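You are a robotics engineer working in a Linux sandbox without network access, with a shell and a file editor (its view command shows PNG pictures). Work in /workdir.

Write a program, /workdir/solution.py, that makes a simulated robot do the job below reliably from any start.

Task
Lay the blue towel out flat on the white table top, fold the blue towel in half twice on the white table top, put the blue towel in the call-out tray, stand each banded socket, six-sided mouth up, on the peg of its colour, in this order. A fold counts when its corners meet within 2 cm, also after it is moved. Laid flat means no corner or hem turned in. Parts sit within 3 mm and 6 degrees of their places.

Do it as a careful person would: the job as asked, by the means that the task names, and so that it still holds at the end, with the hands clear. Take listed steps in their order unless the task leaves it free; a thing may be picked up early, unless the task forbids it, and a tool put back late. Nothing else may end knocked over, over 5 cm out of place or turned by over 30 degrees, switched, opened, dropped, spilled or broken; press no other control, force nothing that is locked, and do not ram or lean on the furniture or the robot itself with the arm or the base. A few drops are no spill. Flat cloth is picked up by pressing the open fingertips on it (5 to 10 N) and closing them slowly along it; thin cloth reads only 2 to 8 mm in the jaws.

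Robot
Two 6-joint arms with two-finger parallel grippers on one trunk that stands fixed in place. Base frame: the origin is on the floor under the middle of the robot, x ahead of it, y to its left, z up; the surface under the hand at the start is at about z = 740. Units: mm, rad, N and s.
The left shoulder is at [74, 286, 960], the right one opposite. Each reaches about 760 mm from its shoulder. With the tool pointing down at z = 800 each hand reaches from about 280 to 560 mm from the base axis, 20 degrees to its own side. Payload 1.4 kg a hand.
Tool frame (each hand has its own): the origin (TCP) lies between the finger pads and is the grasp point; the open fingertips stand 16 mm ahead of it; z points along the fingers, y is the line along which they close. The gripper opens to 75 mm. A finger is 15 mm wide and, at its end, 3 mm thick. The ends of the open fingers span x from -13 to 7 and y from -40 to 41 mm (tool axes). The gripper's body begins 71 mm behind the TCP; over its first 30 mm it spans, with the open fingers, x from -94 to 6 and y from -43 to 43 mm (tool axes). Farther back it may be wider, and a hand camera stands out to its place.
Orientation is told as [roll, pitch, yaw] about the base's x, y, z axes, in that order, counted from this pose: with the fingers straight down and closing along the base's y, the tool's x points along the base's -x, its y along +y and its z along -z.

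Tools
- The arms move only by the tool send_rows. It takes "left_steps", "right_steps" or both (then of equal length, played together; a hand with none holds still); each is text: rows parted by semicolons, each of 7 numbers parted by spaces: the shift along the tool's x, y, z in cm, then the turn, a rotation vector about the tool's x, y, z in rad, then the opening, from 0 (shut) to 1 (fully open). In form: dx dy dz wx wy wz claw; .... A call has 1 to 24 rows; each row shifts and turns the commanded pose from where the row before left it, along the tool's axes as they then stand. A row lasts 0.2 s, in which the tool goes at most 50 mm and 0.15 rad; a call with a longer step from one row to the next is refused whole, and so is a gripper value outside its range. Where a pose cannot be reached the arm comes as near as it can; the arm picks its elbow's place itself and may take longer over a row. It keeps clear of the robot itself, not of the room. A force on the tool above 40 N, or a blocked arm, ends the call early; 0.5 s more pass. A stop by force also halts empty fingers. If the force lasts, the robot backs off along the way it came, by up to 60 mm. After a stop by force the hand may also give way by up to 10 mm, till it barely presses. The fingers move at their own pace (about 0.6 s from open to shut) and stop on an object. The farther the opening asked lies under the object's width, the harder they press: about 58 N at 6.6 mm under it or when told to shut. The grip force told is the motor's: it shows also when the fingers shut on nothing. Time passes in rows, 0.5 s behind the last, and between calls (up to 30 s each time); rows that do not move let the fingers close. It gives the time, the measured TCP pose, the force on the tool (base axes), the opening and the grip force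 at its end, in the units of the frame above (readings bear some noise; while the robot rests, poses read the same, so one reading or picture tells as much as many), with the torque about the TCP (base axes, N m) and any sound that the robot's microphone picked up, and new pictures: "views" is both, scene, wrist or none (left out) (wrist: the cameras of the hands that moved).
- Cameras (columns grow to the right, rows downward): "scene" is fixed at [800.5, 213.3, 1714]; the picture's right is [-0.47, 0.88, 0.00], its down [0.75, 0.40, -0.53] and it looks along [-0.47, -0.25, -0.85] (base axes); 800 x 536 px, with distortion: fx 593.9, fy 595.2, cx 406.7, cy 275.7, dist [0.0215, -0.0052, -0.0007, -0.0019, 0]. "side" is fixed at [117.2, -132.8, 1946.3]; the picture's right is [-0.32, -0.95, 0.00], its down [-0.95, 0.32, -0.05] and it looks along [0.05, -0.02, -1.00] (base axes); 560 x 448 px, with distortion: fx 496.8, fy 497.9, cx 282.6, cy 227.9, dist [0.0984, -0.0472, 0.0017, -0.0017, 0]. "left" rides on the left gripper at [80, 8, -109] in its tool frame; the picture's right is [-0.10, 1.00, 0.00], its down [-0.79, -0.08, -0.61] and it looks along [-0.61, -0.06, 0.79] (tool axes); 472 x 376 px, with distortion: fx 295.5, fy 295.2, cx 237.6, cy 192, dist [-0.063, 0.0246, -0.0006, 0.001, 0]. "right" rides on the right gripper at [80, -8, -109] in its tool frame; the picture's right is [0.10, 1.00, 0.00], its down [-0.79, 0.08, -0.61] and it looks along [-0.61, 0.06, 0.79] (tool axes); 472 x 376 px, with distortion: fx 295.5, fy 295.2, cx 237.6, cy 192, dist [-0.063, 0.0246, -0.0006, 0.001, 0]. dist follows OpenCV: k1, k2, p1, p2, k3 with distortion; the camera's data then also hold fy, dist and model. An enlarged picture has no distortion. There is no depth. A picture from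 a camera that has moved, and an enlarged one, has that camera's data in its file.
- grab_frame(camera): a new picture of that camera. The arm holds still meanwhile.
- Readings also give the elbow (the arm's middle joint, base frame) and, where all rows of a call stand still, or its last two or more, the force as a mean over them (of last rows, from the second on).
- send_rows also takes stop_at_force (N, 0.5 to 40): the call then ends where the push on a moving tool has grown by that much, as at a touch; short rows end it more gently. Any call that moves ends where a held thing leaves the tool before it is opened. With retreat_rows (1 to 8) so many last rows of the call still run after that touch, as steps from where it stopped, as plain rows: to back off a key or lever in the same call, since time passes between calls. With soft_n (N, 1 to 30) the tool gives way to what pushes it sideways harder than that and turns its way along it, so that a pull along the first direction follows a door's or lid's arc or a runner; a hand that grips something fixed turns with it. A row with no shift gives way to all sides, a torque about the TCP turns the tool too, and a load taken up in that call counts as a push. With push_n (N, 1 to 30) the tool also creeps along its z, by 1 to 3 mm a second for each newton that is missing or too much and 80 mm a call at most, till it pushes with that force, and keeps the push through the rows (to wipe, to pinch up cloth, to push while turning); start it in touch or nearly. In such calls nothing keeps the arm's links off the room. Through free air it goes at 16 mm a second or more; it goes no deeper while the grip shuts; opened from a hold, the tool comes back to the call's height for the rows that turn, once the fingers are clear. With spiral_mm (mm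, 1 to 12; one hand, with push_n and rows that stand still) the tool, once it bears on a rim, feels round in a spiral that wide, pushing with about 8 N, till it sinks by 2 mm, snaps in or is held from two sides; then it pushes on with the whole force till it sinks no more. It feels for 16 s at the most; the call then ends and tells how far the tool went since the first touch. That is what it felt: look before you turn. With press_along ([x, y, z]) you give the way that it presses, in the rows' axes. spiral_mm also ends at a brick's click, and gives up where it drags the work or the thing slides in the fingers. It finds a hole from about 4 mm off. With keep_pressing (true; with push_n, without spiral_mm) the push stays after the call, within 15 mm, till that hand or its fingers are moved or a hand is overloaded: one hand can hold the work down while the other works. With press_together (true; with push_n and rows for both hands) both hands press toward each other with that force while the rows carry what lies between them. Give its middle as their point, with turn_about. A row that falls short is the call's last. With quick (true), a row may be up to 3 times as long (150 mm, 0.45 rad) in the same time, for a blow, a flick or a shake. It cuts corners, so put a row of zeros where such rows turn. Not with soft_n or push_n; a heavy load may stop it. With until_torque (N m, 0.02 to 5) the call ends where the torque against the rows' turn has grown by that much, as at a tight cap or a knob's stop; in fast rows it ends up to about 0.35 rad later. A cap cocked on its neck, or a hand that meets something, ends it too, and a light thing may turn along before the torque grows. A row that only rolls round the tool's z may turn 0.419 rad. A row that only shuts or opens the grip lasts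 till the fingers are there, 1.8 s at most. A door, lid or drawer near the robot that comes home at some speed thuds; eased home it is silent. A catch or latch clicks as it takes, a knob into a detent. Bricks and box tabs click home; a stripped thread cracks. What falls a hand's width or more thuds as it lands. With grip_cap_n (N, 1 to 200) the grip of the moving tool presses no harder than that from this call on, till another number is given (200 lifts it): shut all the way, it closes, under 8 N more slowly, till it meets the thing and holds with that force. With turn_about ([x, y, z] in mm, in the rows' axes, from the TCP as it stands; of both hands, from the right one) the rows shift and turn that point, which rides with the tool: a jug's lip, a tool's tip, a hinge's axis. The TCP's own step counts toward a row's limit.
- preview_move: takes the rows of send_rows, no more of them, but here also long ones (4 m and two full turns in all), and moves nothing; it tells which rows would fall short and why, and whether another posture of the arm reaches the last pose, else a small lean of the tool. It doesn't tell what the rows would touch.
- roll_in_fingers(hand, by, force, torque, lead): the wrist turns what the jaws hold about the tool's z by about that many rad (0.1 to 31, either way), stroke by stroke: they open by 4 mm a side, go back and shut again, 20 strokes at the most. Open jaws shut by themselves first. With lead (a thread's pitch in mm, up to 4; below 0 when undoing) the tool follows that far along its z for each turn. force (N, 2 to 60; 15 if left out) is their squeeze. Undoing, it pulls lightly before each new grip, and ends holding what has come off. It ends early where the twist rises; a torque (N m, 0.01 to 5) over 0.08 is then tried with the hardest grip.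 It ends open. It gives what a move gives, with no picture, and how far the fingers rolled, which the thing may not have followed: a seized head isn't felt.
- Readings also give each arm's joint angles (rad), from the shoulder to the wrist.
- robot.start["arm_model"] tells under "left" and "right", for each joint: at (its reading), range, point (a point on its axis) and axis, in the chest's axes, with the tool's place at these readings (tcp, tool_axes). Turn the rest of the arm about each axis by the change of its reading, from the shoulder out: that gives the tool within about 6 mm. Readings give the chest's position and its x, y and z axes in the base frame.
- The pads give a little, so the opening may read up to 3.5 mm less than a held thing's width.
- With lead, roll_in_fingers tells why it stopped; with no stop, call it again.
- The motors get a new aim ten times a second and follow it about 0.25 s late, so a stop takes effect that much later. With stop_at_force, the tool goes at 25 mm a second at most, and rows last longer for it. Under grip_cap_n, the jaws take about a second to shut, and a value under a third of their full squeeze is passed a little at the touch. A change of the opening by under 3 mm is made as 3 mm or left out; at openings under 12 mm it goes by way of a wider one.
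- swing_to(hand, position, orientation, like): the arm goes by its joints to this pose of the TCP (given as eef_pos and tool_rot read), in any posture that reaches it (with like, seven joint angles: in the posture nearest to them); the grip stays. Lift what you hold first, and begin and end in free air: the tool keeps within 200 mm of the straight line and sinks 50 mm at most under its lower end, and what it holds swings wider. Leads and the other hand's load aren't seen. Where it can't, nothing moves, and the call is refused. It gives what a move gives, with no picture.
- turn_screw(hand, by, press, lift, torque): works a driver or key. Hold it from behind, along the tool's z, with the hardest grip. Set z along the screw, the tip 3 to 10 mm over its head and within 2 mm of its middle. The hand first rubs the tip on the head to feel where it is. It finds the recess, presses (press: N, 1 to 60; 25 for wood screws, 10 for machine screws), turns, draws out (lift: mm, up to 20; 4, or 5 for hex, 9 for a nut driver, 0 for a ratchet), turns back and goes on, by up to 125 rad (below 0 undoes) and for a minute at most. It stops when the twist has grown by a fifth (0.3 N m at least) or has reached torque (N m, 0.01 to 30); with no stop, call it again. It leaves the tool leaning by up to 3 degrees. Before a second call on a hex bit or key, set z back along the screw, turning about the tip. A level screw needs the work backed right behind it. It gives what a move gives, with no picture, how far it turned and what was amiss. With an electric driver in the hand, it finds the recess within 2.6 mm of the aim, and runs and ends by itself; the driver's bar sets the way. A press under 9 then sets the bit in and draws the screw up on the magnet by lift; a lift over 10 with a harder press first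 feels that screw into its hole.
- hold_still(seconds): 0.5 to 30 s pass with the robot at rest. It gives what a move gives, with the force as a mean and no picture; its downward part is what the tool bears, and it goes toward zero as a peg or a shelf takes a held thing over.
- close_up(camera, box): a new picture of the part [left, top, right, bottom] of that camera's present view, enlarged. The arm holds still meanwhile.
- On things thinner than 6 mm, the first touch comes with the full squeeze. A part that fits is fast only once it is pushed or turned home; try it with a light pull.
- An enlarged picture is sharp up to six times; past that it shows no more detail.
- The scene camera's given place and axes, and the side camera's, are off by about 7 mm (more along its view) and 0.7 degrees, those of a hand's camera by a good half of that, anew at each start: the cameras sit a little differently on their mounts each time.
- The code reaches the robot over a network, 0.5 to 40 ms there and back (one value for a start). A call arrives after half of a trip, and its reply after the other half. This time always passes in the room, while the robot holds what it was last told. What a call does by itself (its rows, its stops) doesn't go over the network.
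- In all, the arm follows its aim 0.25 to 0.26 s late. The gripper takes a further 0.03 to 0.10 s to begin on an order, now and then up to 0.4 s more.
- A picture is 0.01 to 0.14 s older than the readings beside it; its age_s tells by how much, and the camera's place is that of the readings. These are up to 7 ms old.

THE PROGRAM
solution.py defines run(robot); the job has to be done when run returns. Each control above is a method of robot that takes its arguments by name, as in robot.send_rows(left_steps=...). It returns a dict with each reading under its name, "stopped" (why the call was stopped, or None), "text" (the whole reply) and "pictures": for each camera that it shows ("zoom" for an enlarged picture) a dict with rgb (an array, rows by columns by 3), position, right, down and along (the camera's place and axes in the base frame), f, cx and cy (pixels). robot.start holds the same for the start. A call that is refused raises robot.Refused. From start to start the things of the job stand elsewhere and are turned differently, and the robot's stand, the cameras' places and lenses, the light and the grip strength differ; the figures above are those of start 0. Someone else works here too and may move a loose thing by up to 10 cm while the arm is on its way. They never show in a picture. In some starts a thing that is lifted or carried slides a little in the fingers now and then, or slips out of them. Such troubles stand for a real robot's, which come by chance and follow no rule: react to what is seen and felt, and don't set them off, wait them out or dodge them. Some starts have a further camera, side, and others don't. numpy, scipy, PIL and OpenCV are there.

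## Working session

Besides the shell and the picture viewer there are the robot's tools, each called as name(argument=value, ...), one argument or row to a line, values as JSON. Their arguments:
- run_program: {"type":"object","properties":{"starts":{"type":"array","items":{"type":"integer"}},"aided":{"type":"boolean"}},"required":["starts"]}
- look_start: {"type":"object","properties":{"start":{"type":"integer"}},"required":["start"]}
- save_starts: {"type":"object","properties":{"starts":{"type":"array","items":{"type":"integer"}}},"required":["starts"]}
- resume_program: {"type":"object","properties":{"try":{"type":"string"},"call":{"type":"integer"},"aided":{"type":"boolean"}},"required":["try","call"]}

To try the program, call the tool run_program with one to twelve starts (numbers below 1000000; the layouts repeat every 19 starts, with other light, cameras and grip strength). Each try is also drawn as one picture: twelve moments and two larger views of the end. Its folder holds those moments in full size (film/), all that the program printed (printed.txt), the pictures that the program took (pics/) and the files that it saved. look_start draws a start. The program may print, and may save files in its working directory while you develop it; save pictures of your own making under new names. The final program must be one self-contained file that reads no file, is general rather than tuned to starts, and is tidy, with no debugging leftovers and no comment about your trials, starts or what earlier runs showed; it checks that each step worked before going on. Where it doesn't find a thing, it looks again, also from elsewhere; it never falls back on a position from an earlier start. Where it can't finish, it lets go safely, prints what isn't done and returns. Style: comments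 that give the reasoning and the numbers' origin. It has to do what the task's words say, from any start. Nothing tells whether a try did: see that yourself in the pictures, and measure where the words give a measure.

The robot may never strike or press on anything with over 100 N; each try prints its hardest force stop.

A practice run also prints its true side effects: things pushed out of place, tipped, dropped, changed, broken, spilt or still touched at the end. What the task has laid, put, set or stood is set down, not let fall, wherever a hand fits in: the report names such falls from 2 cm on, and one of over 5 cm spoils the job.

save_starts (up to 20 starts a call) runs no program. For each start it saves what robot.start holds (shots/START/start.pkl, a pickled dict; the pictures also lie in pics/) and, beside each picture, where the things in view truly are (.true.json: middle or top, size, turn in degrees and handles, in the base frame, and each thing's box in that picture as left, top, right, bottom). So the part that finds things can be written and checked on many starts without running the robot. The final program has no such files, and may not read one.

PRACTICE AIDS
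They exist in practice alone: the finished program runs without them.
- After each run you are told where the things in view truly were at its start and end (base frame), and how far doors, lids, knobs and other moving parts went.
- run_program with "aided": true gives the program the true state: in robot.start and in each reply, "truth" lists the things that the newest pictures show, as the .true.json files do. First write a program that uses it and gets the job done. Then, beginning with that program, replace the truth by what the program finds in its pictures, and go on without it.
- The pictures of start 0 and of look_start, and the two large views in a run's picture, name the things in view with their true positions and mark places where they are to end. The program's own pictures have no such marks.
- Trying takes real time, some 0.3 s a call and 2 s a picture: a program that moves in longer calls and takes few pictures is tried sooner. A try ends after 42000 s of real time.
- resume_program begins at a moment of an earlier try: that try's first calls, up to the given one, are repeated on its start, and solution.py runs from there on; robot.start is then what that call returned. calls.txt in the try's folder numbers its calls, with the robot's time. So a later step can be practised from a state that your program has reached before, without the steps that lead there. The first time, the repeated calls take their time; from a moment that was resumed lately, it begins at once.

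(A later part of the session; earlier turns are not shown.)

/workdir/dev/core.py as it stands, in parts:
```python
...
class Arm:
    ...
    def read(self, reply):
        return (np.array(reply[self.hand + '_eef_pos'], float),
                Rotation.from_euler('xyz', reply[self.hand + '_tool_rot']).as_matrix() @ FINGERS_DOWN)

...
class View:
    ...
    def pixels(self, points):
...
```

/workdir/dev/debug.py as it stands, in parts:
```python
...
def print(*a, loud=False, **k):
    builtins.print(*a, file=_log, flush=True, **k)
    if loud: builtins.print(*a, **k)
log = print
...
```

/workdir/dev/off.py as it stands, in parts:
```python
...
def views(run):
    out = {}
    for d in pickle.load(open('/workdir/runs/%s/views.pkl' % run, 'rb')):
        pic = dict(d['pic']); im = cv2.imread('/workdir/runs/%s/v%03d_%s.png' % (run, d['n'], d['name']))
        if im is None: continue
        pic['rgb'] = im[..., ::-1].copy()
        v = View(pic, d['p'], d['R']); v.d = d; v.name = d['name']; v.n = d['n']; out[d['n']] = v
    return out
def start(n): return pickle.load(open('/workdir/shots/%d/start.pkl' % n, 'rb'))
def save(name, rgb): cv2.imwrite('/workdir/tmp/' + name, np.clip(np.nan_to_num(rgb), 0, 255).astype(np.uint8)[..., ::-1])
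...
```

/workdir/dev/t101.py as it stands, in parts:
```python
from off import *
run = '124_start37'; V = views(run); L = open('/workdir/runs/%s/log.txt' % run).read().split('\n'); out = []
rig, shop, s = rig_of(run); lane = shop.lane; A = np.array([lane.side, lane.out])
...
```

```bash
cd /workdir; cat src/64_fold.py
```

```text
# ----------------------------------------------------------------------------------------------
# Planning the folds and the way into the tray
# ----------------------------------------------------------------------------------------------

PACKET_LONG, PACKET_WIDE = TOWEL_LONG / 2, TOWEL_SHORT / 2
# Outlines of a well-folded towel, as measured: folded once, folded twice, and lying in the bay, 4 mm nearer to the cameras.
STRIP, PACKET, PACKET_IN_BAY = (434.0, 145.0), (217.0, 151.0), (222.0, 152.0)
END_INSET = 22.0  # from the short hems to the pinches of the first fold
HALF_DROP = (TOWEL_SHORT - PINCH_OPENING) / 2  # how far the halves hang under these pinches
CREASE_GRIP, CREASE_OPENING = (25.0, 7.5), 45.0  # for the second fold: from the short hem and from the first crease
# The second fold's half circle: degrees, height, tilt, and what is added to the radius. It starts slack, so that the
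# cloth buckles and is not dragged. It ends high, as the whole weight of the upper half would draw the lower one along.
PAGE_TURN = ((20, 60, 0.0, -8), (35, 60, 0.2, -8), (50, 50, 0.4, -8), *((angle, 45, 0.4, 0) for angle in range(65, 141, 15)),
             (155, 55, 0.4, 0), (168, 55, 0.4, 2), (173, 35, 0.4, 2), (176, 15, 0.4, 3))
SPINE_OPENING, SPINE_DEEP = 36.0, 13.0  # from some 20 mm on, the inner finger pleats the top layer and draws it off the others
TRAILER = 110.0  # from the grip on the spine to the middle of what drags on the table
SCOOP_LEANS = (0.0, 0.1, -0.1, 0.2, -0.2, 0.3, -0.3, 0.4, -0.4, 0.5, 0.6)


def scoop_axes(yaw, lean, facing, layers, opening):
    """Tilted so that the outer fingertip runs on the table while the inner one bears on the layers."""
    return trailing(aim(yaw, lean), facing, layers / max(opening, 11.5))


class Bed:
    """Where the folded towel lies: from the first crease's left end, `along` that crease and `out` to the hems."""

    def __init__(self, corner, along, length=TOWEL_LONG):
        self.corner, self.along, self.out, self.length = at_height(corner, TABLE_Z), along, np.cross(UP, along), length

    def place(self, along, out, up=0.0):
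        return self.corner + along * self.along + out * self.out + up * UP


class FoldPlans:
    """The hands' ways for a bed. Each plan comes with its strain: about the radians by which the arms'
    reach keeps the hands off their best poses, and infinity where there is no way."""

    def __init__(self, shop):
        self.shop, self.rig = shop, shop.rig

    def best_bed(self):
        """The bed on which all three steps strain least. Swinging the hanging towel round would shift its halves."""
        shop, choices = self.shop, []
        for out, side, turn in product(range(45, 130, 15), range(-160, 50, 20), (-0.15, 0, 0.15)):
            bed = Bed(shop.lane.place(out, side), rot(turn * UP) @ shop.lane.side)
            corner = np.array([toward(angle) for angle in np.radians(np.arange(30, 151, 10))]) * np.hypot(PACKET_LONG + 10, PACKET_WIDE)
            swept = np.array([bed.place(along, out) for along in np.linspace(-10, TOWEL_LONG + 10, 9) for out in (-5, 60, 120, 190)]
                             + [bed.place(PACKET_LONG + along, out) for along, out, _ in corner])
            if shop.gap(swept).min() > 15 and shop.edge.depth(swept).min() > 10:
                choices.append((self.first_fold(bed)[0] + abs(turn) + abs(side) / 1000, bed))
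        best = (np.inf, None)
        for strain, bed in sorted(choices, key=lambda choice: choice[0]):
            strain += self.page_turn(Bed(bed.place(0, -12), bed.along))[0] if strain < best[0] else 0  # the crease may land this much nearer
            strain += self.into_tray(Bed(bed.place(PACKET_LONG, 0), bed.along))[0] if strain < best[0] else 0
            best = min(best, (strain, bed), key=lambda choice: choice[0])
        if best[1] is None:
            raise GiveUp('there is no place on the table where the hands can fold the towel')
        log('bed', '%.2f' % best[0], fmt(best[1].corner), '%.0f' % np.degrees(heading(best[1].along)))
        return best[1]

    def first_fold(self, bed, leans=(0.4, 0.2)):
        """Strain and poses that lower the hanging halves and draw them toward the robot, crease first.

        The fingers trail where the arm needs that for its reach.
        """
        paths, strain = {}, 0.0
        for hand, along, lean in zip(HANDS, (END_INSET, TOWEL_LONG - END_INSET), leans):
            paths[hand], R = [], aim(heading(bed.along), lean)
            for out, up in ((190, HALF_DROP + 37), (186, HALF_DROP + 12), (136, HALF_DROP - 16), (36, 24), (16, SET_DOWN + 2)):
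                tip = bed.place(along, out, up)
                trail = next((t for t in np.arange(0, 0.9, 0.1) if self.rig.room(hand, tip, trailing(R, -bed.out, t)) > 0.05), None)
                if trail is None:
                    return np.inf, None
                paths[hand].append((tip, trailing(R, -bed.out, trail)))
                strain += trail / 6
        return strain, paths

    @staticmethod
    def half_circle(bed, lean):
        """Poses that lead the crease's left end round its middle to the right end. The fingers lean only at the start."""
        poses = []
        for angle, up, tilt, more in PAGE_TURN:
            spoke = rot(-np.radians(angle) * UP) @ -bed.along
            tip = bed.place(bed.length / 2, 0, up) + (bed.length / 2 - CREASE_GRIP[0] + more) * spoke
            poses.append((tip, trailing(aim(heading(spoke), lean * max(1 - angle / 140, 0)), np.cross(spoke, UP), tilt)))
        return poses

    def page_turn(self, bed):
        """Strain, and the right hand's lean at the crease's left end."""
        for lean in SCOOP_LEANS:
            scoop = [(bed.place(*CREASE_GRIP, up), scoop_axes(heading(-bed.along), lean, -bed.out, 3, CREASE_OPENING)) for up in (0, 30, 60, 100)]
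            if all(self.rig.room('right', *pose) > 0.08 for pose in scoop + self.half_circle(bed, lean)):
                return 2 * abs(lean), lean
        return np.inf, None

    def drag_way(self, packet):
        """The fingers' way with the spine, from the packet's left end over the tray's near rim into the bay.

        The packet follows like a trailer. Lists the fingers' place and the packet's heading.
        """
        forward, step = self.shop.into_bay(), 10.0
        # The way keeps to the left, the first crease's side, so that the loose corners stay off the bay's wall.
        wall = at_height(self.shop.rail.place(BAY_CENTRE) - BAY_HALF[1] * forward + 8 * np.cross(UP, forward), TABLE_Z)
        tip, course = packet.place(SPINE_DEEP + 15, PACKET_WIDE / 2), heading(-packet.along)
        tail, way, last = tip + TRAILER * packet.along, [], PACKET_LONG - SPINE_DEEP + 20
        while (tip - wall) @ forward < last and len(way) < 150:
            ahead = wall + ((tip - wall) @ forward + 70) * forward
            course += np.clip(wrap(heading(ahead - tip) - course), -step / 80, step / 80)
            tip = tip + step * toward(course)
            tail = tip - TRAILER * unit(tip - tail)
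            # The rim is 28 mm high, and the spine droops beside the fingers.
            up = np.interp((tip - wall) @ forward, [-110, -45, 20, 90, last - 20, last], [28, 48, 56, 52, 42, 26])
            way.append((tip + up * UP, heading(tip - tail)))
        return way[::-1][::4][::-1]

    def into_tray(self, packet):
        """Strain, hand, spot and yaw and lean for the scoop, and poses into the bay."""
        rig, shop, way, best = self.rig, self.shop, self.drag_way(packet), (np.inf, None, None, None)
        tails = np.array([tip - TRAILER * toward(course) for tip, course in way])
        crossing = np.abs(shop.rail.tray_gap(tails) - 60).argmin()
        strain = 2 * abs(wrap(way[crossing][1] - heading(shop.into_bay()))) + sum(dist(tails, place).min() < 115 for place in shop.sockets.values())
        spot, facing = packet.place(SPINE_DEEP - SPINE_OPENING / 2, PACKET_WIDE / 2), -packet.along
        for hand, turn in product(HANDS, (-np.pi / 2, np.pi / 2)):
            yaw = heading(facing) + turn
            for lean in SCOOP_LEANS:
                first, last = (scoop_axes(yaw, lean, facing, 4, opening) for opening in (SPINE_OPENING, 0))
                if min(rig.room(hand, spot, first), rig.room(hand, spot + 120 * UP, first), rig.room(hand, spot - 45 * facing, last)) > 0.06:
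                    steps = [self.drawing(hand, tip, course, turn) for tip, course in way]
                    best = min(best, (strain + 2 * abs(lean) + max(off for off, _ in steps), hand, (spot, yaw, lean), [pose for _, pose in steps]),
                               key=lambda choice: choice[0])
                    break
        return best

    def drawing(self, hand, tip, course, turn):
        """Strain and pose of a hand that draws the packet. It leans outward and lags in its turn as its reach needs."""
        tipping = np.cross(unit(at_height(tip - SHOULDER[hand], 0)), UP)
        for lean, lag in sorted(product(np.arange(0, 1.25, 0.1), np.arange(-0.6, 0.61, 0.15)), key=lambda off: np.abs(off).sum()):
            R = rot(tipping * lean) @ trailing(aim(course + turn + lag), toward(course), 0.3)
            if self.rig.room(hand, tip, R, 0) > 0.05:
                return lean + abs(lag), (tip, R)
        return np.inf, None


# ----------------------------------------------------------------------------------------------
# Folding the towel and putting it in the tray
# ----------------------------------------------------------------------------------------------

class Towel(Laying):
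    def __init__(self, shop):
        super().__init__(shop)
        self.plans = FoldPlans(shop)
        self.along = shop.lane.side  # the way that the towel's long hems run
        self.retries = 0

    def fold_into_tray(self):
        """Takes the towel from state to state. A step that has left it as it lay is tried again;
        if that does not help, or if a step has spoilt it, it is laid out anew."""
        steps = self.fold_lengthwise, self.fold_across, self.put_in_tray
        states = (self.is_flat,
                  lambda outline: self.is_folded(outline, STRIP),
                  lambda outline: self.is_folded(outline, PACKET),
                  self.is_in_tray)
        outline, done = self.lay_out(False), 0
        while done < len(steps):
            made = steps[done](outline)
            self.put_down()
            outline = self.survey()[0]
            log('STEP', done, made); fold_data(self, done + made)
            if made and states[done + 1](outline):
                done, self.retries = done + 1, 0
            elif self.retries < 2 and states[done](outline):
                self.retries += 1
            else:
                outline, done, self.retries = self.lay_out(True), 0, 0

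    def fold_lengthwise(self, outline):
        """Both hands pinch the towel along its middle and lift it: the ridge becomes the crease,
        and the halves hang corner to corner. Then it is laid on the table again."""
        rig, bed = self.rig, self.plans.best_bed()
        box = outline.rectangle(self.lane.side)
        ends = np.array([box[0] + box[3], box[1] + box[2]]) / 2
        along = unit(ends[1] - ends[0])
        spots = ends + np.outer([END_INSET, -END_INSET], along)
        # A hand keeps one lean all the way, so as not to wring the crease.
        leans = [[lean for lean in np.arange(0, 0.81, 0.05) if all(rig.room(hand, spot + up * UP, aim(heading(along), lean)) > 0.06 for up in (0, 90))]
                 for hand, spot in zip(HANDS, spots)]
        strain, leans = min(((self.plans.first_fold(bed, pair)[0] + sum(pair), pair) for pair in product(*leans)), default=(np.inf, None))
        log('fold1', strain, leans)
        grips = strain < np.inf and self.aim_at(outline, {hand: (spot, aim(heading(along), lean)) for hand, spot, lean in zip(HANDS, spots, leans)}, 100)
        if not (grips and self.close_on(grips)):
            return False
        if not self.carry({hand: [(at_height(rig.tip(hand), CLOTH_Z + HALF_DROP + 40), rig.axes(hand))] for hand in HANDS}, speed=100):
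            return False
        spare = dist(*spots) - (TOWEL_LONG - 2 * END_INSET)
        paths = self.plans.first_fold(bed, leans)[1]
        paths['right'] = [(tip + spare * bed.along, R) for tip, R in paths['right']]
        if not self.carry(paths, speed=100):
            return False
        self.let_go(HANDS, -bed.out)
        self.middle, self.along = bed.place(TOWEL_LONG / 2, PACKET_WIDE / 2), bed.along
        return True

    def bed_of(self, outline):
        """Set by the far corners, so that a fold across the bed's middle brings these together."""
        box = outline.rectangle(self.along)
        along = unit(box[2] - box[3])
        return Bed(box[0], along, (box[2] + box[3] - 2 * box[0]) @ along)

    def scoop(self, hand, spot, yaw, lean, facing, layers, opening):
        """Takes all layers at a folded edge: the inner finger pins them while the outer one runs under them
        from the bare table. The hand follows by half of the jaws' stroke, which keeps the inner finger at rest."""
        def motion(a, b):
            before, after = (scoop_axes(yaw, lean, facing, layers, gap) for gap in (a, b))
            return np.r_[(b - a) / 2 * facing, rotvec(after @ before.T)]

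        return self.close_on({hand: (spot, scoop_axes(yaw, lean, facing, layers, opening))}, opening, 7.5, 2.0 * layers, motion=motion)

    def fold_across(self, outline):
        """The right hand scoops up the crease at the left end, and turns that half over like a page.

        The crease is stiff and leads the rest of the half round with it, so the layers stay as they lie.
        The hand's own camera first finds both of the crease's ends.
        """
        seen = self.bed_of(outline)
        lean, ends = self.plans.page_turn(seen)[1], []
        log('fold2', fmt(seen.corner), '%.0f' % np.degrees(heading(seen.along)), lean, '%.0f' % seen.length)
        if lean is None:
            return False
        for along, R in ((seen.length - CREASE_GRIP[0], trailing(aim(heading(seen.along)), -seen.out, 0.2)),
                         (CREASE_GRIP[0], scoop_axes(heading(-seen.along), lean, -seen.out, 3, CREASE_OPENING))):
            exact = self.aim_at(outline, {'right': (seen.place(along, CREASE_GRIP[1]), R)}, 120)
            if exact is None:
                return False
            ends.append(exact['right'][0])
        along = unit(ends[0] - ends[1])
        bed = Bed(Bed(ends[1], along).place(*np.negative(CREASE_GRIP)), along, dist(*ends) + 2 * CREASE_GRIP[0])
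        if not self.scoop('right', ends[1], heading(-along), lean, -bed.out, 3, CREASE_OPENING):
            return False
        snap(self, 'scooped', seen)
        poses = self.plans.half_circle(bed, lean)
        if not (self.carry({'right': poses[:-2]}, speed=80) and self.carry({'right': poses[-2:]}, speed=SLOW)):
            return False
        snap(self, 'turned')
        self.let_go(['right'], -bed.out, 34.0)
        self.middle, self.along = bed.place(1.5 * PACKET_LONG, PACKET_WIDE / 2), bed.along
        return True

    def put_in_tray(self, outline):
        """Scoops up the packet's spine and draws it over the rim. The rest stays flat, so the layers keep their places."""
        rig = self.rig
        self.shop.follow_tray()
        packet, forward = self.bed_of(outline), self.shop.into_bay()
        _, hand, grip, poses = self.plans.into_tray(packet)
        log('into tray', hand, '%.2f' % _, grip and grip[2])
        if hand is None:
            return False
        spot, yaw, lean = grip
        spot = spot + 3 * self.retries * packet.along  # a spine that got away is taken deeper
        exact = self.aim_at(outline, {hand: (spot, scoop_axes(yaw, lean, -packet.along, 4, SPINE_OPENING))}, 120)
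        if not (exact and self.scoop(hand, exact[hand][0], yaw, lean, -packet.along, 4, SPINE_OPENING)):
            return False
        snap(self, 'scooped')
        if not self.carry({hand: poses}, speed=80):
            return False
        snap(self, 'dragged')
        R = rig.axes(hand)
        ahead = 25 * R[:, 1] * np.sign(R[:, 1] @ forward)
        rig.jaws[hand] = 50.0  # the outer finger makes way for the spine to unroll, and must not sink in doing so
        rig.shift(hand, at_height(ahead, abs(ahead[2])), speed=SLOW, rest=2)
        rig.shift(hand, 20 * UP - 50 * R[:, 2], speed=SLOW)
        self.middle, self.along = poses[-1][0] - 70 * forward, -forward
        return True

    def is_folded(self, outline, size):
        """Layers that miss each other by the task's 20 mm make a side 10 mm too long. A corner that is turned in
        leaves the outline blunt, or shows as a line on the layers under it."""
        box = outline.rectangle(self.along)
        over = dist(box, np.roll(box, -1, 0)) - np.tile(size, 2)
        blunt = dist(box[:, None], outline.rim).min(1)
        log('folded? over', fmt(over), 'blunt', fmt(blunt), 'area %.3f' % (outline.area / np.prod(size)), 'line %.3f' % outline.sharpest_line(box[2]))
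        return np.abs(over).max() < 8.5 and blunt.max() < 16 and outline.area < 1.07 * np.prod(size) and outline.sharpest_line(box[2]) < 0.033

    def is_in_tray(self, outline):
        self.shop.follow_tray()
        rail = self.shop.rail
        beyond = (np.abs(rail.local(outline.rim) - BAY_CENTRE)[:, :2] - BAY_HALF).max()
        log('beyond the bay %.0f' % beyond)
        return self.is_folded(outline, PACKET_IN_BAY) and beyond < 8
```

```bash
cd /workdir; for s in 41 43 45 49 50 53 54 56 48; do echo "== $s"; grep -E "^(RES state|folded\?|pressed|STEP|beyond)" runs/126_start$s/log.txt | cut -c1-170; done
```

```text
== 41
STEP 0 True
RES state1 t1380 #682 open 0.5 d01 10 d23 10 d03 434 d12 435 d02 436 d13 433
folded? over [-1,-8,0,-1] blunt [1,8,6,3] area 0.973 line 0.015
STEP 1 True
RES state2 t1418 #705 open 0.26 d01 15 d23 9 d03 6 d12 22 d02 13 d13 14
folded? over [1,-7,2,-5] blunt [6,2,6,4] area 0.978 line 0.010
STEP 2 False
RES state2 t1439 #719 open 0.27 d01 15 d23 9 d03 6 d12 22 d02 13 d13 14
folded? over [0,-6,0,-5] blunt [4,2,6,4] area 0.977 line 0.011
STEP 2 False
RES state2 t1461 #733 open 0.26 d01 14 d23 9 d03 6 d12 21 d02 13 d13 14
folded? over [0,-6,0,-5] blunt [4,3,6,4] area 0.976 line 0.011
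STEP 2 True
RES state3 t1498 #754 open 0.26 d01 11 d23 8 d03 7 d12 18 d02 14 d13 12
beyond the bay -6
folded? over [3,-4,3,-1] blunt [6,6,5,4] area 1.005 line 0.011
pressed [0.1,-0.9,-0.9] {}
pressed [1.5,-2.7,7.6] {}
pressed [-1.4,-3.1,-3.5] {}
pressed [-1.6,-3.3,-1.6] {}
pressed [-0.0,-3.7,-3.8] {}
pressed [-0.6,-2.3,-2.5] {}
pressed [-0.8,-2.8,-3.2] {}
pressed [-0.7,-1.8,-2.6] {}
pressed [-0.1,-2.3,-2.7] {}
pressed [1.0,-2.3,-3.1] {}
== 43
STEP 0 True
RES state1 t1075 #522 open 0.52 d01 4 d23 3 d03 439 d12 434 d02 437 d13 436
folded? over [-5,3,-1,3] blunt [1,2,2,5] area 1.018 line 0.007
STEP 1 True
RES state2 t1115 #545 open 0.27 d01 4 d23 10 d03 3 d12 14 d02 11 d13 5
folded? over [0,0,1,-1] blunt [2,3,8,5] area 1.005 line 0.007
STEP 2 True
RES state3 t1155 #566 open 0.27 d01 3 d23 3 d03 10 d12 15 d02 12 d13 12
beyond the bay -15
folded? over [0,2,0,-1] blunt [2,3,7,5] area 1.008 line 0.006
pressed [0.4,1.5,6.3] {}
pressed [-0.0,1.5,-1.8] {}
pressed [0.7,0.2,-1.9] {}
pressed [0.2,0.0,-1.9] {}
pressed [2.5,2.9,-4.4] {}
pressed [0.7,1.0,-2.8] {}
pressed [2.5,2.2,-3.5] {}
pressed [0.3,-1.4,6.1] {}
pressed [1.1,-2.4,-4.9] {}
pressed [-0.0,-2.2,-3.6] {}
pressed [-0.3,-1.6,4.8] {}
pressed [2.1,-2.9,-3.5] {}
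== 45
pressed corner right [149,-588,742]
STEP 0 True
RES state1 t1675 #791 open 0.51 d01 7 d23 4 d03 431 d12 434 d02 434 d13 431
folded? over [-2,4,-1,4] blunt [1,1,3,4] area 1.036 line 0.007
STEP 1 True
RES state2 t1714 #814 open 0.27 d01 7 d23 4 d03 7 d12 17 d02 11 d13 14
folded? over [-1,6,0,-1] blunt [4,5,2,4] area 1.021 line 0.007
STEP 2 True
RES state3 t1754 #835 open 0.27 d01 5 d23 3 d03 8 d12 16 d02 11 d13 13
beyond the bay -7
folded? over [-1,5,1,-2] blunt [2,8,3,4] area 1.013 line 0.006
pressed [0.2,0.7,-1.1] {}
pressed [0.2,1.9,-2.8] {}
pressed [3.4,3.9,-0.4] {}
pressed [1.0,0.3,-2.2] {}
pressed [0.4,-1.1,-1.9] {}
pressed [1.4,-1.4,-1.0] {}
pressed [-0.1,-1.3,-2.1] {}
pressed [0.1,-1.6,-2.5] {}
pressed [0.4,-1.1,-2.9] {}
== 49
STEP 0 True
RES state1 t1608 #739 open 0.51 d01 6 d23 11 d03 437 d12 435 d02 438 d13 435
folded? over [0,2,1,2] blunt [1,1,3,4] area 1.031 line 0.009
STEP 1 True
RES state2 t1652 #762 open 0.27 d01 3 d23 9 d03 19 d12 11 d02 11 d13 18
folded? over [-1,2,0,-2] blunt [3,2,4,4] area 1.006 line 0.010
STEP 2 True
RES state3 t1688 #783 open 0.26 d01 3 d23 8 d03 17 d12 9 d02 10 d13 16
beyond the bay 2
folded? over [-1,0,0,0] blunt [4,5,6,7] area 1.005 line 0.010
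pressed [1.2,0.4,-1.8] {}
pressed [0.3,1.2,-2.8] {}
pressed [0.2,0.5,-1.4] {}
pressed [0.1,1.6,-0.5] {}
pressed [0.2,0.6,-1.7] {}
pressed [0.0,0.7,-1.0] {}
pressed [0.1,0.6,-1.1] {}
pressed [-1.3,-1.5,0.4] {}
pressed [-0.5,-0.5,-0.5] {}
== 50
STEP 0 True
RES state1 t1914 #893 open 0.51 d01 9 d23 12 d03 434 d12 434 d02 439 d13 430
folded? over [3,-1,3,-1] blunt [0,1,5,6] area 1.012 line 0.014
STEP 1 True
RES state2 t1957 #916 open 0.28 d01 5 d23 29 d03 52 d12 78 d02 79 d13 52
folded? over [1,24,0,3] blunt [5,1,27,7] area 1.069 line 0.016
folded? over [-216,30,-217,9] blunt [5,1,27,7] area 0.556 line 0.016
pressed corner right [526,-40,742]
STEP 0 True
RES state1 t2393 #1102 open 0.51 d01 11 d23 16 d03 434 d12 427 d02 438 d13 424
folded? over [3,-3,3,-1] blunt [1,1,6,6] area 1.013 line 0.015
STEP 1 True
RES state2 t2437 #1125 open 0.28 d01 8 d23 40 d03 39 d12 75 d02 76 d13 40
folded? over [0,17,-4,2] blunt [6,2,21,6] area 1.044 line 0.012
folded? over [-217,23,-221,8] blunt [6,2,21,6] area 0.544 line 0.012
== 53
STEP 0 True
RES state1 t501 #243 open 0.52 d01 9 d23 6 d03 437 d12 436 d02 440 d13 433
folded? over [1,0,3,-1] blunt [5,1,3,4] area 1.022 line 0.006
STEP 1 True
RES state2 t545 #266 open 0.26 d01 7 d23 5 d03 10 d12 4 d02 5 d13 5
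folded? over [0,-2,0,-1] blunt [5,5,3,4] area 0.999 line 0.007
STEP 2 True
RES state3 t585 #287 open 0.27 d01 5 d23 4 d03 7 d12 4 d02 4 d13 3
beyond the bay 0
folded? over [-3,0,-1,0] blunt [5,4,3,4] area 0.999 line 0.006
pressed [0.8,-1.2,-2.7] {}
pressed [-0.5,-0.1,-1.5] {}
pressed [0.5,-0.9,-2.1] {}
pressed [0.7,-0.7,-2.0] {}
pressed [-0.1,0.3,-2.4] {}
pressed [0.9,-0.2,1.2] {}
pressed [0.2,0.3,-1.2] {}
pressed [0.2,-0.2,-0.6] {}
pressed [0.7,0.0,-1.4] {}
== 54
STEP 0 True
RES state1 t522 #257 open 0.52 d01 5 d23 4 d03 438 d12 432 d02 437 d13 433
folded? over [0,3,3,0] blunt [2,0,4,5] area 1.029 line 0.013
STEP 1 True
RES state2 t561 #280 open 0.27 d01 5 d23 3 d03 9 d12 2 d02 7 d13 5
folded? over [1,1,0,-2] blunt [4,6,1,1] area 1.008 line 0.014
STEP 2 True
RES state3 t597 #301 open 0.26 d01 3 d23 3 d03 9 d12 5 d02 8 d13 6
beyond the bay -16
folded? over [-2,0,-1,-3] blunt [1,3,2,1] area 0.995 line 0.010
pressed [-0.6,1.1,-1.5] {}
pressed [0.3,-1.2,-2.6] {}
pressed [0.4,0.2,-0.5] {}
pressed [-0.1,-0.8,-1.5] {}
pressed [-0.5,-1.1,-1.5] {}
pressed [0.1,-0.4,-2.4] {}
pressed [-0.1,-1.5,-1.0] {}
pressed [0.3,0.0,0.0] {}
pressed [1.0,-0.2,-0.9] {}
== 56
STEP 0 True
RES state1 t483 #232 open 0.51 d01 10 d23 11 d03 436 d12 431 d02 441 d13 426
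folded? over [-3,4,2,0] blunt [1,0,5,4] area 1.028 line 0.009
STEP 1 True
RES state2 t528 #255 open 0.26 d01 9 d23 5 d03 4 d12 12 d02 6 d13 7
folded? over [-2,0,0,-1] blunt [4,3,2,5] area 1.002 line 0.009
STEP 2 False
RES state2 t552 #271 open 0.26 d01 9 d23 5 d03 4 d12 12 d02 6 d13 7
folded? over [-1,0,-1,-1] blunt [3,2,2,3] area 1.003 line 0.009
STEP 2 True
RES state3 t590 #292 open 0.26 d01 3 d23 4 d03 2 d12 9 d02 6 d13 5
beyond the bay 2
folded? over [-3,0,-3,-2] blunt [3,2,2,4] area 0.987 line 0.009
pressed [0.0,-0.8,-3.5] {}
pressed [0.4,-0.7,-2.9] {}
pressed [-0.3,-1.4,-0.2] {}
pressed [0.4,0.2,-1.1] {}
pressed [0.7,-0.3,-0.5] {}
pressed [0.7,-1.0,-1.2] {}
pressed [1.0,0.3,2.3] {}
pressed [1.2,0.1,-0.6] {}
pressed [0.3,-0.7,-0.8] {}
pressed [-0.1,-0.3,-1.6] {}
== 48
STEP 0 True
RES state1 t551 #273 open 0.51 d01 5 d23 9 d03 436 d12 438 d02 442 d13 432
folded? over [8,6,13,7] blunt [11,2,5,8] area 1.076 line 0.008
pressed corner right [471,-212,742]
```

```bash
cd /workdir; ls runs/126_start50 | head -30; awk '/RES state1 t1914/,/RES state2 t1957/' runs/126_start50/log.txt | cut -c1-200 | head -70; cat dev/c2.py | head -30
```

```text
calls.txt
film
film.png
log.txt
pics
printed.txt
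solution.py
state.pkl
v002_scene.png
v003_scene.png
v004_side.png
v007_left.png
v010_left.png
v013_left.png
v016_left.png
v019_left.png
v024_right.png
v027_right.png
v030_right.png
v033_right.png
v036_right.png
v039_right.png
v042_scene.png
v043_side.png
v044_scene.png
v045_scene.png
v046_scene.png
v047_side.png
v048_side.png
v049_side.png
RES state1 t1914 #893 open 0.51 d01 9 d23 12 d03 434 d12 434 d02 439 d13 430
folded? over [3,-1,3,-1] blunt [0,1,5,6] area 1.012 line 0.014
fold2 [292,105,740] -92 0.1 437
  #894 t1917 r12 r [259,-310,866] F[3,0,0] o74.7 g0 
as_seen [10.745,-2.142,0.024,0.009] 80 0.94
  #897 t1924 r24 r [304,7,872] F[-4,-4,-1] o74.7 g0 
  #898 t1925 r5 r [287,74,861] F[-2,-3,0] o74.7 g0 
as_seen [5.841,-0.144,0.001,0.017] 74 0.99
  #901 t1927 r3 r [307,80,785] F[-1,0,1] o44.6 g0 
  #902 t1928 r3 r [304,79,757] F[2,3,0] o44.6 g0 
  #903 t1929 r1 r [303,81,751] F[0,0,1] o44.6 g0 
  #904 t1931 r8 r [302,80,742] F[1,1,10] o44.6 g0 
  #905 t1939 r11 r [329,78,741] F[-2,2,11] o3.1 g8 
  #906 t1940 r2 r [328,77,763] F[1,3,-1] o2.2 g60 
SNAP scooped 907 [[8,156,1],[13,161,1],[435,140,18],[432,139,6]] r[27,37,23] o2.2 gap 254
  #908 t1946 r24 r [485,-134,783] F[1,1,-1] o2.2 g60 
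  #909 t1950 r19 r [328,-306,793] F[3,0,-2] o2.2 g60 
  #910 t1951 r5 r [300,-311,757] F[3,-1,0] o2.2 g60 
SNAP turned 911 [[434,141,2],[430,139,1],[456,65,10],[457,96,8]] r[415,24,17] o2.2 gap 564
  #912 t1952 r3 r [283,-312,762] F[2,1,-2] o34.0 g0 
  #913 t1954 r3 r [282,-313,812] F[0,2,-2] o34.0 g0 
  #914 t1957 r14 r [-94,-567,938] F[2,4,-2] o75.1 g0 
survey at 916 1
     towel [[418,-333,742],[416,-329,741],[342,-353,751],[371,-355,748]] 0.28 top 763.0 apart ['29', '79']
STEP 1 True
RES state2 t1957 #916 open 0.28 d01 5 d23 29 d03 52 d12 78 d02 79 d13 52
"""c2.py cols size half RUN:n ... : crops round the towel"""
from off import *
cols, size, half = map(int, sys.argv[1:4]); out = []; cache = {}
for a in sys.argv[4:]:
    run, n = a.split(':'); V = cache.setdefault(run, None) or views(run); cache[run] = V; v = V[int(n)]
    b = blueness(v) > 0.2; lab, k = ndimage.label(b); c = v.d['corners']
    u = v.pixels(c.mean(0)) if c is not None else v.size / 2
    sizes = np.bincount(lab.ravel()); cand = [j for j in range(1, k + 1) if sizes[j] > 1500]
    j = min(cand, key=lambda j: np.abs(np.argwhere(lab == j)[:, ::-1] - u).sum(1).min()); P = np.argwhere(lab == j)[:, ::-1]
    m = (P.min(0) + P.max(0)) / 2; h = np.ptp(P, axis=0).max() / 2 * half / 100; s = size / 2 / h
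    im = cv2.warpAffine(v.rgb, np.array([[s, 0, size / 2 - s * m[0]], [0, s, size * .4 - s * m[1]]]), (size, int(size * .8)), flags=cv2.INTER_CUBIC)
    cv2.putText(im, a, (5, 15), 0, .5, (255, 255, 0), 1); out.append(im)
while len(out) % cols: out.append(out[0] * 0)
save('a.png', np.vstack([np.hstack(out[k:k + cols]) for k in range(0, len(out), cols)]))
```

```bash
cd /workdir; ls runs/126_start50 | grep -E "^v(89[0-9]|90[0-9]|91[0-9]|11[012][0-9])_" | tr '\n' ' '; awk '/RES state1 t2393/,/RES state2 t2437/' runs/126_start50/log.txt | grep -E "SNAP|fold2|as_seen|towel"; grep -h -E "^SNAP (scooped|turned)" runs/126_start{53,54,56,49,41,43,45}/log.txt | cut -c1-130 | head -40
```

```text
v1101_scene.png v1102_side.png v1105_right.png v1109_right.png v1116_scene.png v1120_scene.png v1124_scene.png v1125_side.png v1126_scene.png v1127_side.png v892_scene.png v893_side.png v896_right.png v900_right.png v907_scene.png v911_scene.png v915_scene.png v916_side.png v917_scene.png v918_side.png fold2 [292,105,740] -92 0.1 435
as_seen [9.931,-0.812,0.025,0.02] 82 0.95
as_seen [5.826,0.522,-0.001,0.015] 75 0.96
SNAP scooped 1116 [[8,159,1],[18,159,3],[433,138,21],[429,143,5]] r[28,39,25] o2.2 gap 257
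SNAP turned 1120 [[433,137,7],[427,134,4],[445,64,15],[449,107,5]] r[412,24,18] o2.2 gap 560
     towel [[417,-332,745],[414,-325,742],[343,-344,757],[381,-349,745]] 0.28 top 767.0 apart ['39', '76']
SNAP scooped 257 [[-1,141,1],[3,146,1],[431,143,4],[428,138,1]] r[25,34,24] o2.4 gap 244
SNAP turned 261 [[437,140,7],[435,134,5],[435,138,3],[432,134,1]] r[417,18,17] o2.4 gap 563
SNAP scooped 279 [[437,138,7],[436,132,5],[436,137,3],[433,132,1]] l[240,63,23] o5.1 gap 294
SNAP scooped 271 [[2,155,1],[5,154,3],[429,145,4],[430,144,1]] r[28,31,28] o2.2 gap 435
SNAP turned 275 [[435,149,7],[434,143,5],[432,142,4],[434,141,1]] r[418,8,16] o2.2 gap 635
SNAP scooped 292 [[433,147,7],[433,143,5],[431,141,4],[432,141,1]] r[245,73,28] o3.7 gap 619
SNAP scooped 246 [[431,142,2],[421,141,1],[-2,151,1],[2,153,8]] r[23,30,24] o2.4 gap 252
SNAP turned 250 [[434,138,3],[424,138,1],[435,142,8],[430,140,4]] r[420,4,16] o2.4 gap 559
SNAP scooped 284 [[452,143,3],[442,143,1],[450,147,8],[448,145,4]] l[248,62,20] o1.5 gap 294
SNAP scooped 753 [[7,159,1],[9,163,1],[434,146,9],[434,139,1]] r[19,37,24] o2.3 gap 245
SNAP turned 757 [[434,149,11],[432,148,9],[440,141,6],[438,134,1]] r[419,14,14] o2.3 gap 576
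SNAP scooped 775 [[428,146,12],[427,145,10],[435,138,6],[433,131,1]] l[241,80,22] o3.8 gap 292
SNAP scooped 696 [[7,146,11],[8,146,1],[435,131,1],[433,141,1]] r[31,33,29] o2.2 gap 435
SNAP turned 700 [[443,139,2],[432,145,8],[440,125,1],[439,134,1]] r[415,14,17] o2.2 gap 636
SNAP scooped 745 [[474,150,2],[462,155,8],[472,137,1],[470,146,1]] r[278,65,28] o1.3 gap 622
SNAP scooped 536 [[433,147,2],[430,150,3],[3,156,3],[1,157,1]] r[27,36,28] o2.2 gap 475
SNAP turned 540 [[436,145,2],[433,148,3],[444,138,5],[436,145,5]] r[417,15,15] o2.2 gap 636
SNAP scooped 557 [[430,148,2],[428,151,3],[438,141,5],[431,147,5]] r[246,84,25] o3.5 gap 622
SNAP scooped 805 [[435,149,4],[435,142,4],[3,153,1],[5,156,2]] r[27,41,28] o2.3 gap 438
SNAP turned 809 [[441,141,3],[441,135,1],[442,150,7],[442,148,5]] r[425,27,17] o2.3 gap 636
SNAP scooped 826 [[439,138,3],[439,131,1],[440,148,7],[441,145,4]] r[249,80,29] o6.1 gap 621
```

```bash
cd /workdir/dev; python3 c2.py 4 400 125 126_start50:893 126_start50:907 126_start50:911 126_start50:916 126_start50:1102 126_start50:1116 126_start50:1120 126_start50:1125 && ls -la ../tmp/a.png
```

```text
-rw-r--r-- 1 agent agent 1265560 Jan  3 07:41 ../tmp/a.png
```

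View /workdir/tmp/a.png

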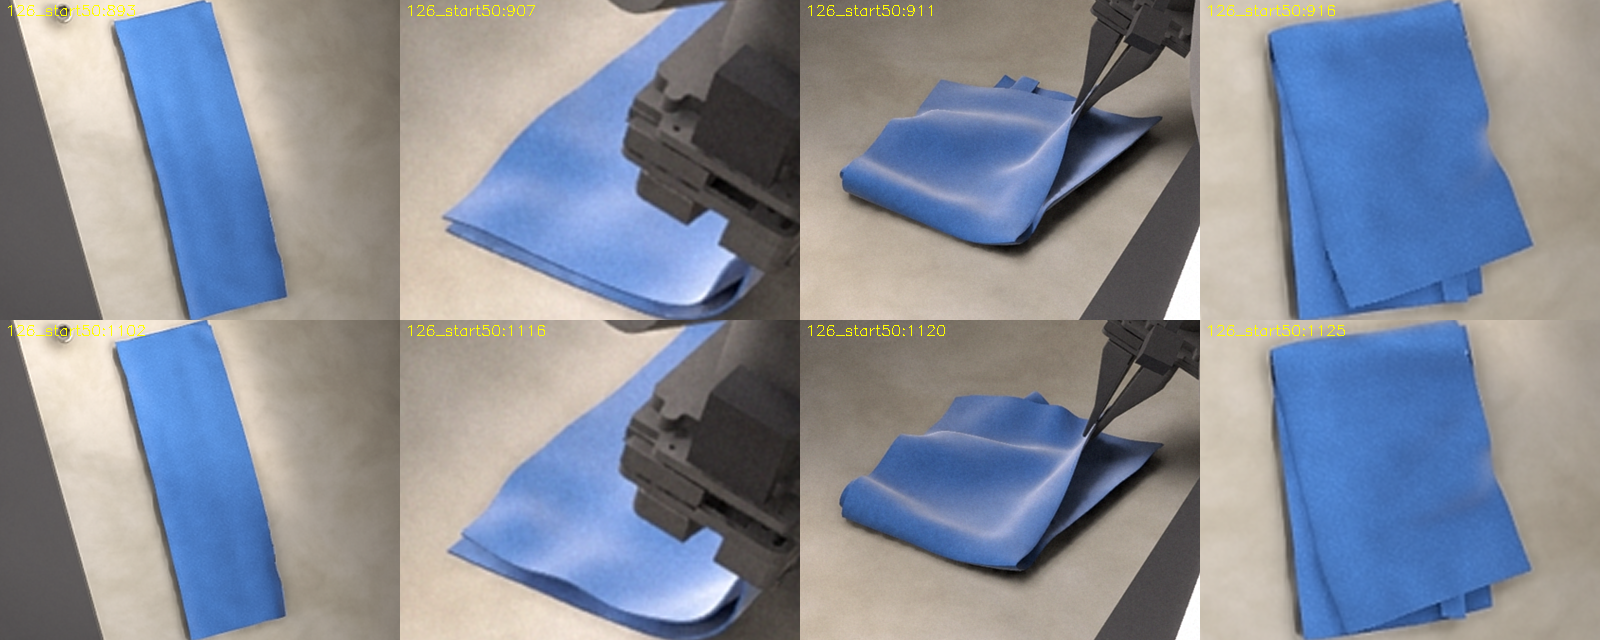

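```bash
cd /workdir/dev; cat > t99.py <<'EOF'
"""t99.py RUN:n ... : crops round the right hand's tip in saved views"""
from off import *
import re
out = []
for a in sys.argv[1:]:
    run, n = a.split(':'); V = views(run); v = V[int(n)]
    L = open('/workdir/runs/%s/log.txt' % run).read().split('\n')
    tip = None
    for l in L:
        m = re.match(r'\s+#(\d+) t\d+ r\d+ r \[([-\d,]+)\]', l)
        if m and int(m.group(1)) <= int(n): tip = np.array(eval(m.group(2)), float)
    u = v.pixels(tip); h = np.abs(v.pixels(tip + [0, 90, 0]) - u).max(); size = 400; s = size / 2 / h
    im = cv2.warpAffine(v.rgb, np.array([[s, 0, size / 2 - s * u[0]], [0, s, size * .4 - s * u[1]]]), (size, int(size * .8)), flags=cv2.INTER_CUBIC)
    cv2.putText(im, a, (5, 15), 0, .5, (255, 255, 0), 1); out.append(im)
while len(out) % 4: out.append(out[0] * 0)
save('a.png', np.vstack([np.hstack(out[k:k + 4]) for k in range(0, len(out), 4)]))
EOF
python3 t99.py 126_start50:907 126_start50:1116 126_start53:257 126_start49:753 126_start50:911 126_start50:1120 126_start53:261 126_start49:757; cd ..; for s in 53:257 49:753 50:907 50:1116 56:246; do grep -B7 "SNAP scooped ${s#*:} " runs/126_start${s%:*}/log.txt | grep -E "r(8|11|2|10|12) " | cut -c1-100; echo; done
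```

```text
  #254 t519 r8 r [296,88,741] F[-2,-3,9] o45.1 g0 
  #255 t526 r11 r [322,86,741] F[-3,-2,10] o6.5 g16 
  #256 t528 r2 r [323,87,764] F[0,0,-1] o2.4 g53 

  #750 t1626 r8 r [288,81,741] F[1,2,10] o44.9 g0 
  #751 t1634 r11 r [316,81,741] F[-3,0,11] o4.1 g8 
  #752 t1635 r2 r [316,81,764] F[2,2,-1] o2.3 g54 

  #904 t1931 r8 r [302,80,742] F[1,1,10] o44.6 g0 
  #905 t1939 r11 r [329,78,741] F[-2,2,11] o3.1 g8 
  #906 t1940 r2 r [328,77,763] F[1,3,-1] o2.2 g60 

  #1113 t2410 r8 r [304,78,741] F[-2,-3,10] o44.8 g0 
  #1114 t2418 r11 r [328,75,741] F[-4,-1,10] o3.2 g8 
  #1115 t2419 r2 r [330,75,765] F[0,0,-2] o2.2 g60 

  #243 t501 r8 r [296,97,742] F[-2,-4,10] o45.1 g0 
  #244 t509 r11 r [319,97,742] F[-4,-2,10] o4.9 g9 
  #245 t510 r2 r [320,97,764] F[0,2,-1] o2.4 g56 
```

View /workdir/tmp/a.png

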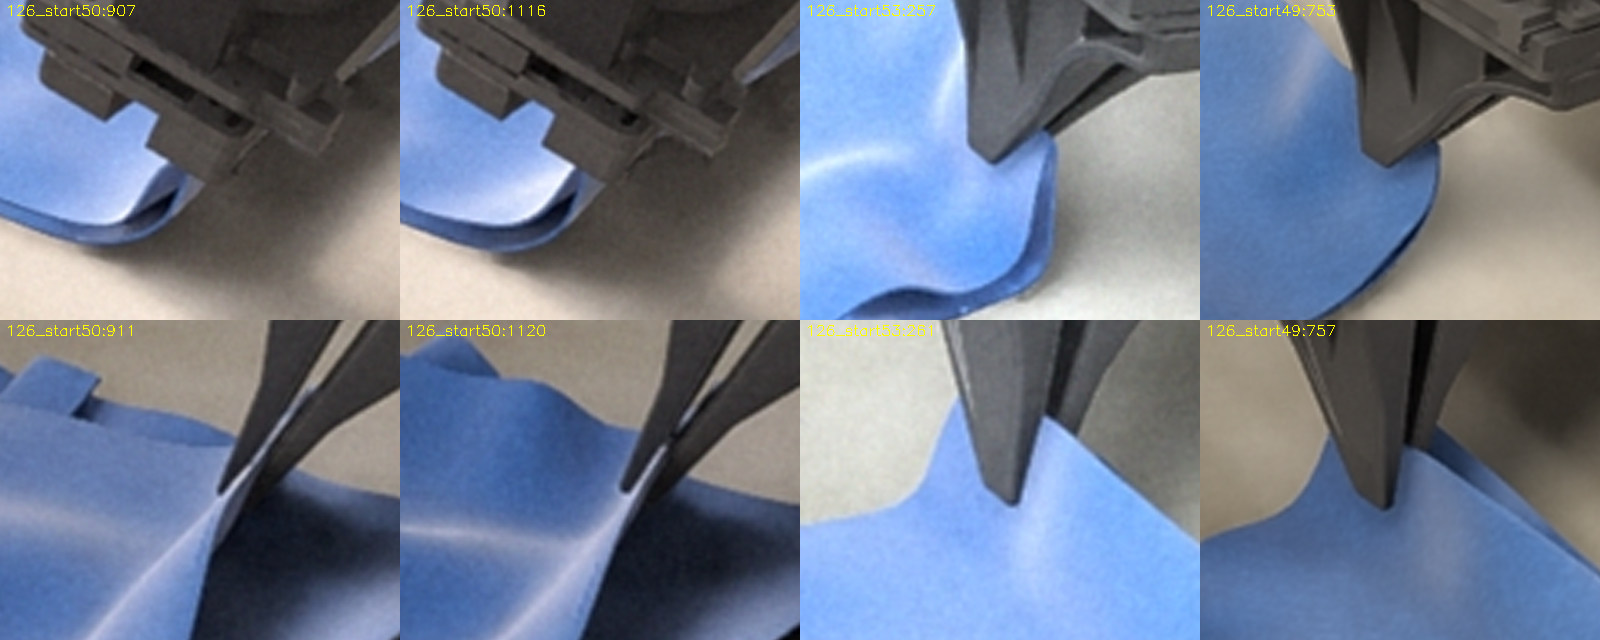

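save_starts(
  starts=[1003,2517,4441,7777,12345,23456,34567,45678,56789,67890,98765,123456,234567,345678,456789,567890,678901,789012,890123,999983],
)

```text
shots/1003: start.pkl, pics/000_scene.true.json, pics/000_right.true.json, pics/000_left.true.json, pics/000_side.true.json
shots/2517: start.pkl, pics/000_scene.true.json, pics/000_right.true.json, pics/000_left.true.json, pics/000_side.true.json
shots/4441: start.pkl, pics/000_scene.true.json, pics/000_right.true.json, pics/000_left.true.json, pics/000_side.true.json
shots/7777: start.pkl, pics/000_scene.true.json, pics/000_right.true.json, pics/000_left.true.json, pics/000_side.true.json
shots/12345: start.pkl, pics/000_scene.true.json, pics/000_right.true.json, pics/000_left.true.json, pics/000_side.true.json
shots/23456: start.pkl, pics/000_scene.true.json, pics/000_right.true.json, pics/000_left.true.json, pics/000_side.true.json
shots/34567: start.pkl, pics/000_scene.true.json, pics/000_right.true.json, pics/000_left.true.json, pics/000_side.true.json
shots/45678: start.pkl, pics/000_scene.true.json, pics/000_right.true.json, pics/000_left.true.json, pics/000_side.true.json
shots/56789: start.pkl, pics/000_scene.true.json, pics/000_right.true.json, pics/000_left.true.json, pics/000_side.true.json
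shots/67890: start.pkl, pics/000_scene.true.json, pics/000_right.true.json, pics/000_left.true.json, pics/000_side.true.json
shots/98765: start.pkl, pics/000_scene.true.json, pics/000_right.true.json, pics/000_left.true.json, pics/000_side.true.json
shots/123456: start.pkl, pics/000_scene.true.json, pics/000_right.true.json, pics/000_left.true.json, pics/000_side.true.json
shots/234567: start.pkl, pics/000_scene.true.json, pics/000_right.true.json, pics/000_left.true.json, pics/000_side.true.json
shots/345678: start.pkl, pics/000_scene.true.json, pics/000_right.true.json, pics/000_left.true.json, pics/000_side.true.json
shots/456789: start.pkl, pics/000_scene.true.json, pics/000_right.true.json, pics/000_left.true.json, pics/000_side.true.json
shots/567890: start.pkl, pics/000_scene.true.json, pics/000_right.true.json, pics/000_left.true.json, pics/000_side.true.json
shots/678901: start.pkl, pics/000_scene.true.json, pics/000_right.true.json, pics/000_left.true.json, pics/000_side.true.json
shots/789012: start.pkl, pics/000_scene.true.json, pics/000_right.true.json, pics/000_left.true.json, pics/000_side.true.json
shots/890123: start.pkl, pics/000_scene.true.json, pics/000_right.true.json, pics/000_left.true.json, pics/000_side.true.json
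shots/999983: start.pkl, pics/000_scene.true.json, pics/000_right.true.json, pics/000_left.true.json, pics/000_side.true.json
```

```bash
cd /workdir; python3 - <<'EOF'
import glob, pickle
n = 0; no = []
for f in glob.glob('shots/*/start.pkl'):
    s = pickle.load(open(f, 'rb')); n += 1
    if 'side' not in s['pictures']: no.append(f)
print(n, no)
EOF
for d in runs/12[3-6]_start*; do ls $d | grep -q _side.png || echo -n "$d "; done; df -h /workdir | tail -1
```

```text
58 []
runs/125_start40 runs/125_start41 runs/125_start42 runs/125_start43 runs/125_start45 runs/125_start47 runs/125_start48 runs/125_start49 runs/125_start50 runs/125_start53 runs/125_start54 runs/125_start56 runs/126_start40 runs/126_start42 runs/126_start47 runs/126_start48 /dev/vda        252G   15G   67G  18% /
```

```bash
cd /workdir; awk '/^flat\?/{c++} c>=2 && c<4' runs/126_start42/log.txt | cut -c1-160 | head -60; cat runs/126_start42/printed.txt | head
```

```text
flat? short by [181,234,194,179] area 0.203 blunt [8,19,21,1] turn False
  #54 t118 r24 r [416,-476,909] F[6,-2,0] o75.0 g0 
  #55 t123 r23 r [348,168,806] F[-2,-6,1] o75.0 g0 
LAY outward False
  #58 t130 r24 r [427,-545,913] F[-8,3,-3] o75.0 g0 
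  #59 t135 r22 r [-97,-572,943] F[3,5,-3] o75.0 g0 
survey at 60 1
     towel [[470,199,741],[411,139,741],[339,-31,741],[349,145,741]] 0.18 top 841.0 apart ['83', '265']
flat? short by [181,234,194,179] area 0.203 blunt [8,19,21,1] turn False
  #61 t142 r24 r [416,-477,906] F[7,-2,1] o75.0 g0 
  #62 t147 r23 r [353,167,801] F[-4,-11,0] o75.0 g0 
LAY outward False
  #65 t154 r24 r [427,-545,920] F[-7,3,-3] o75.0 g0 
  #66 t159 r22 r [-98,-573,945] F[4,4,-2] o75.0 g0 
survey at 67 1
     towel [[470,199,741],[411,139,741],[339,-31,741],[349,145,741]] 0.18 top 841.0 apart ['83', '265']
NO SIDE False
RES end t2781 cpu 166 wall 5179
```

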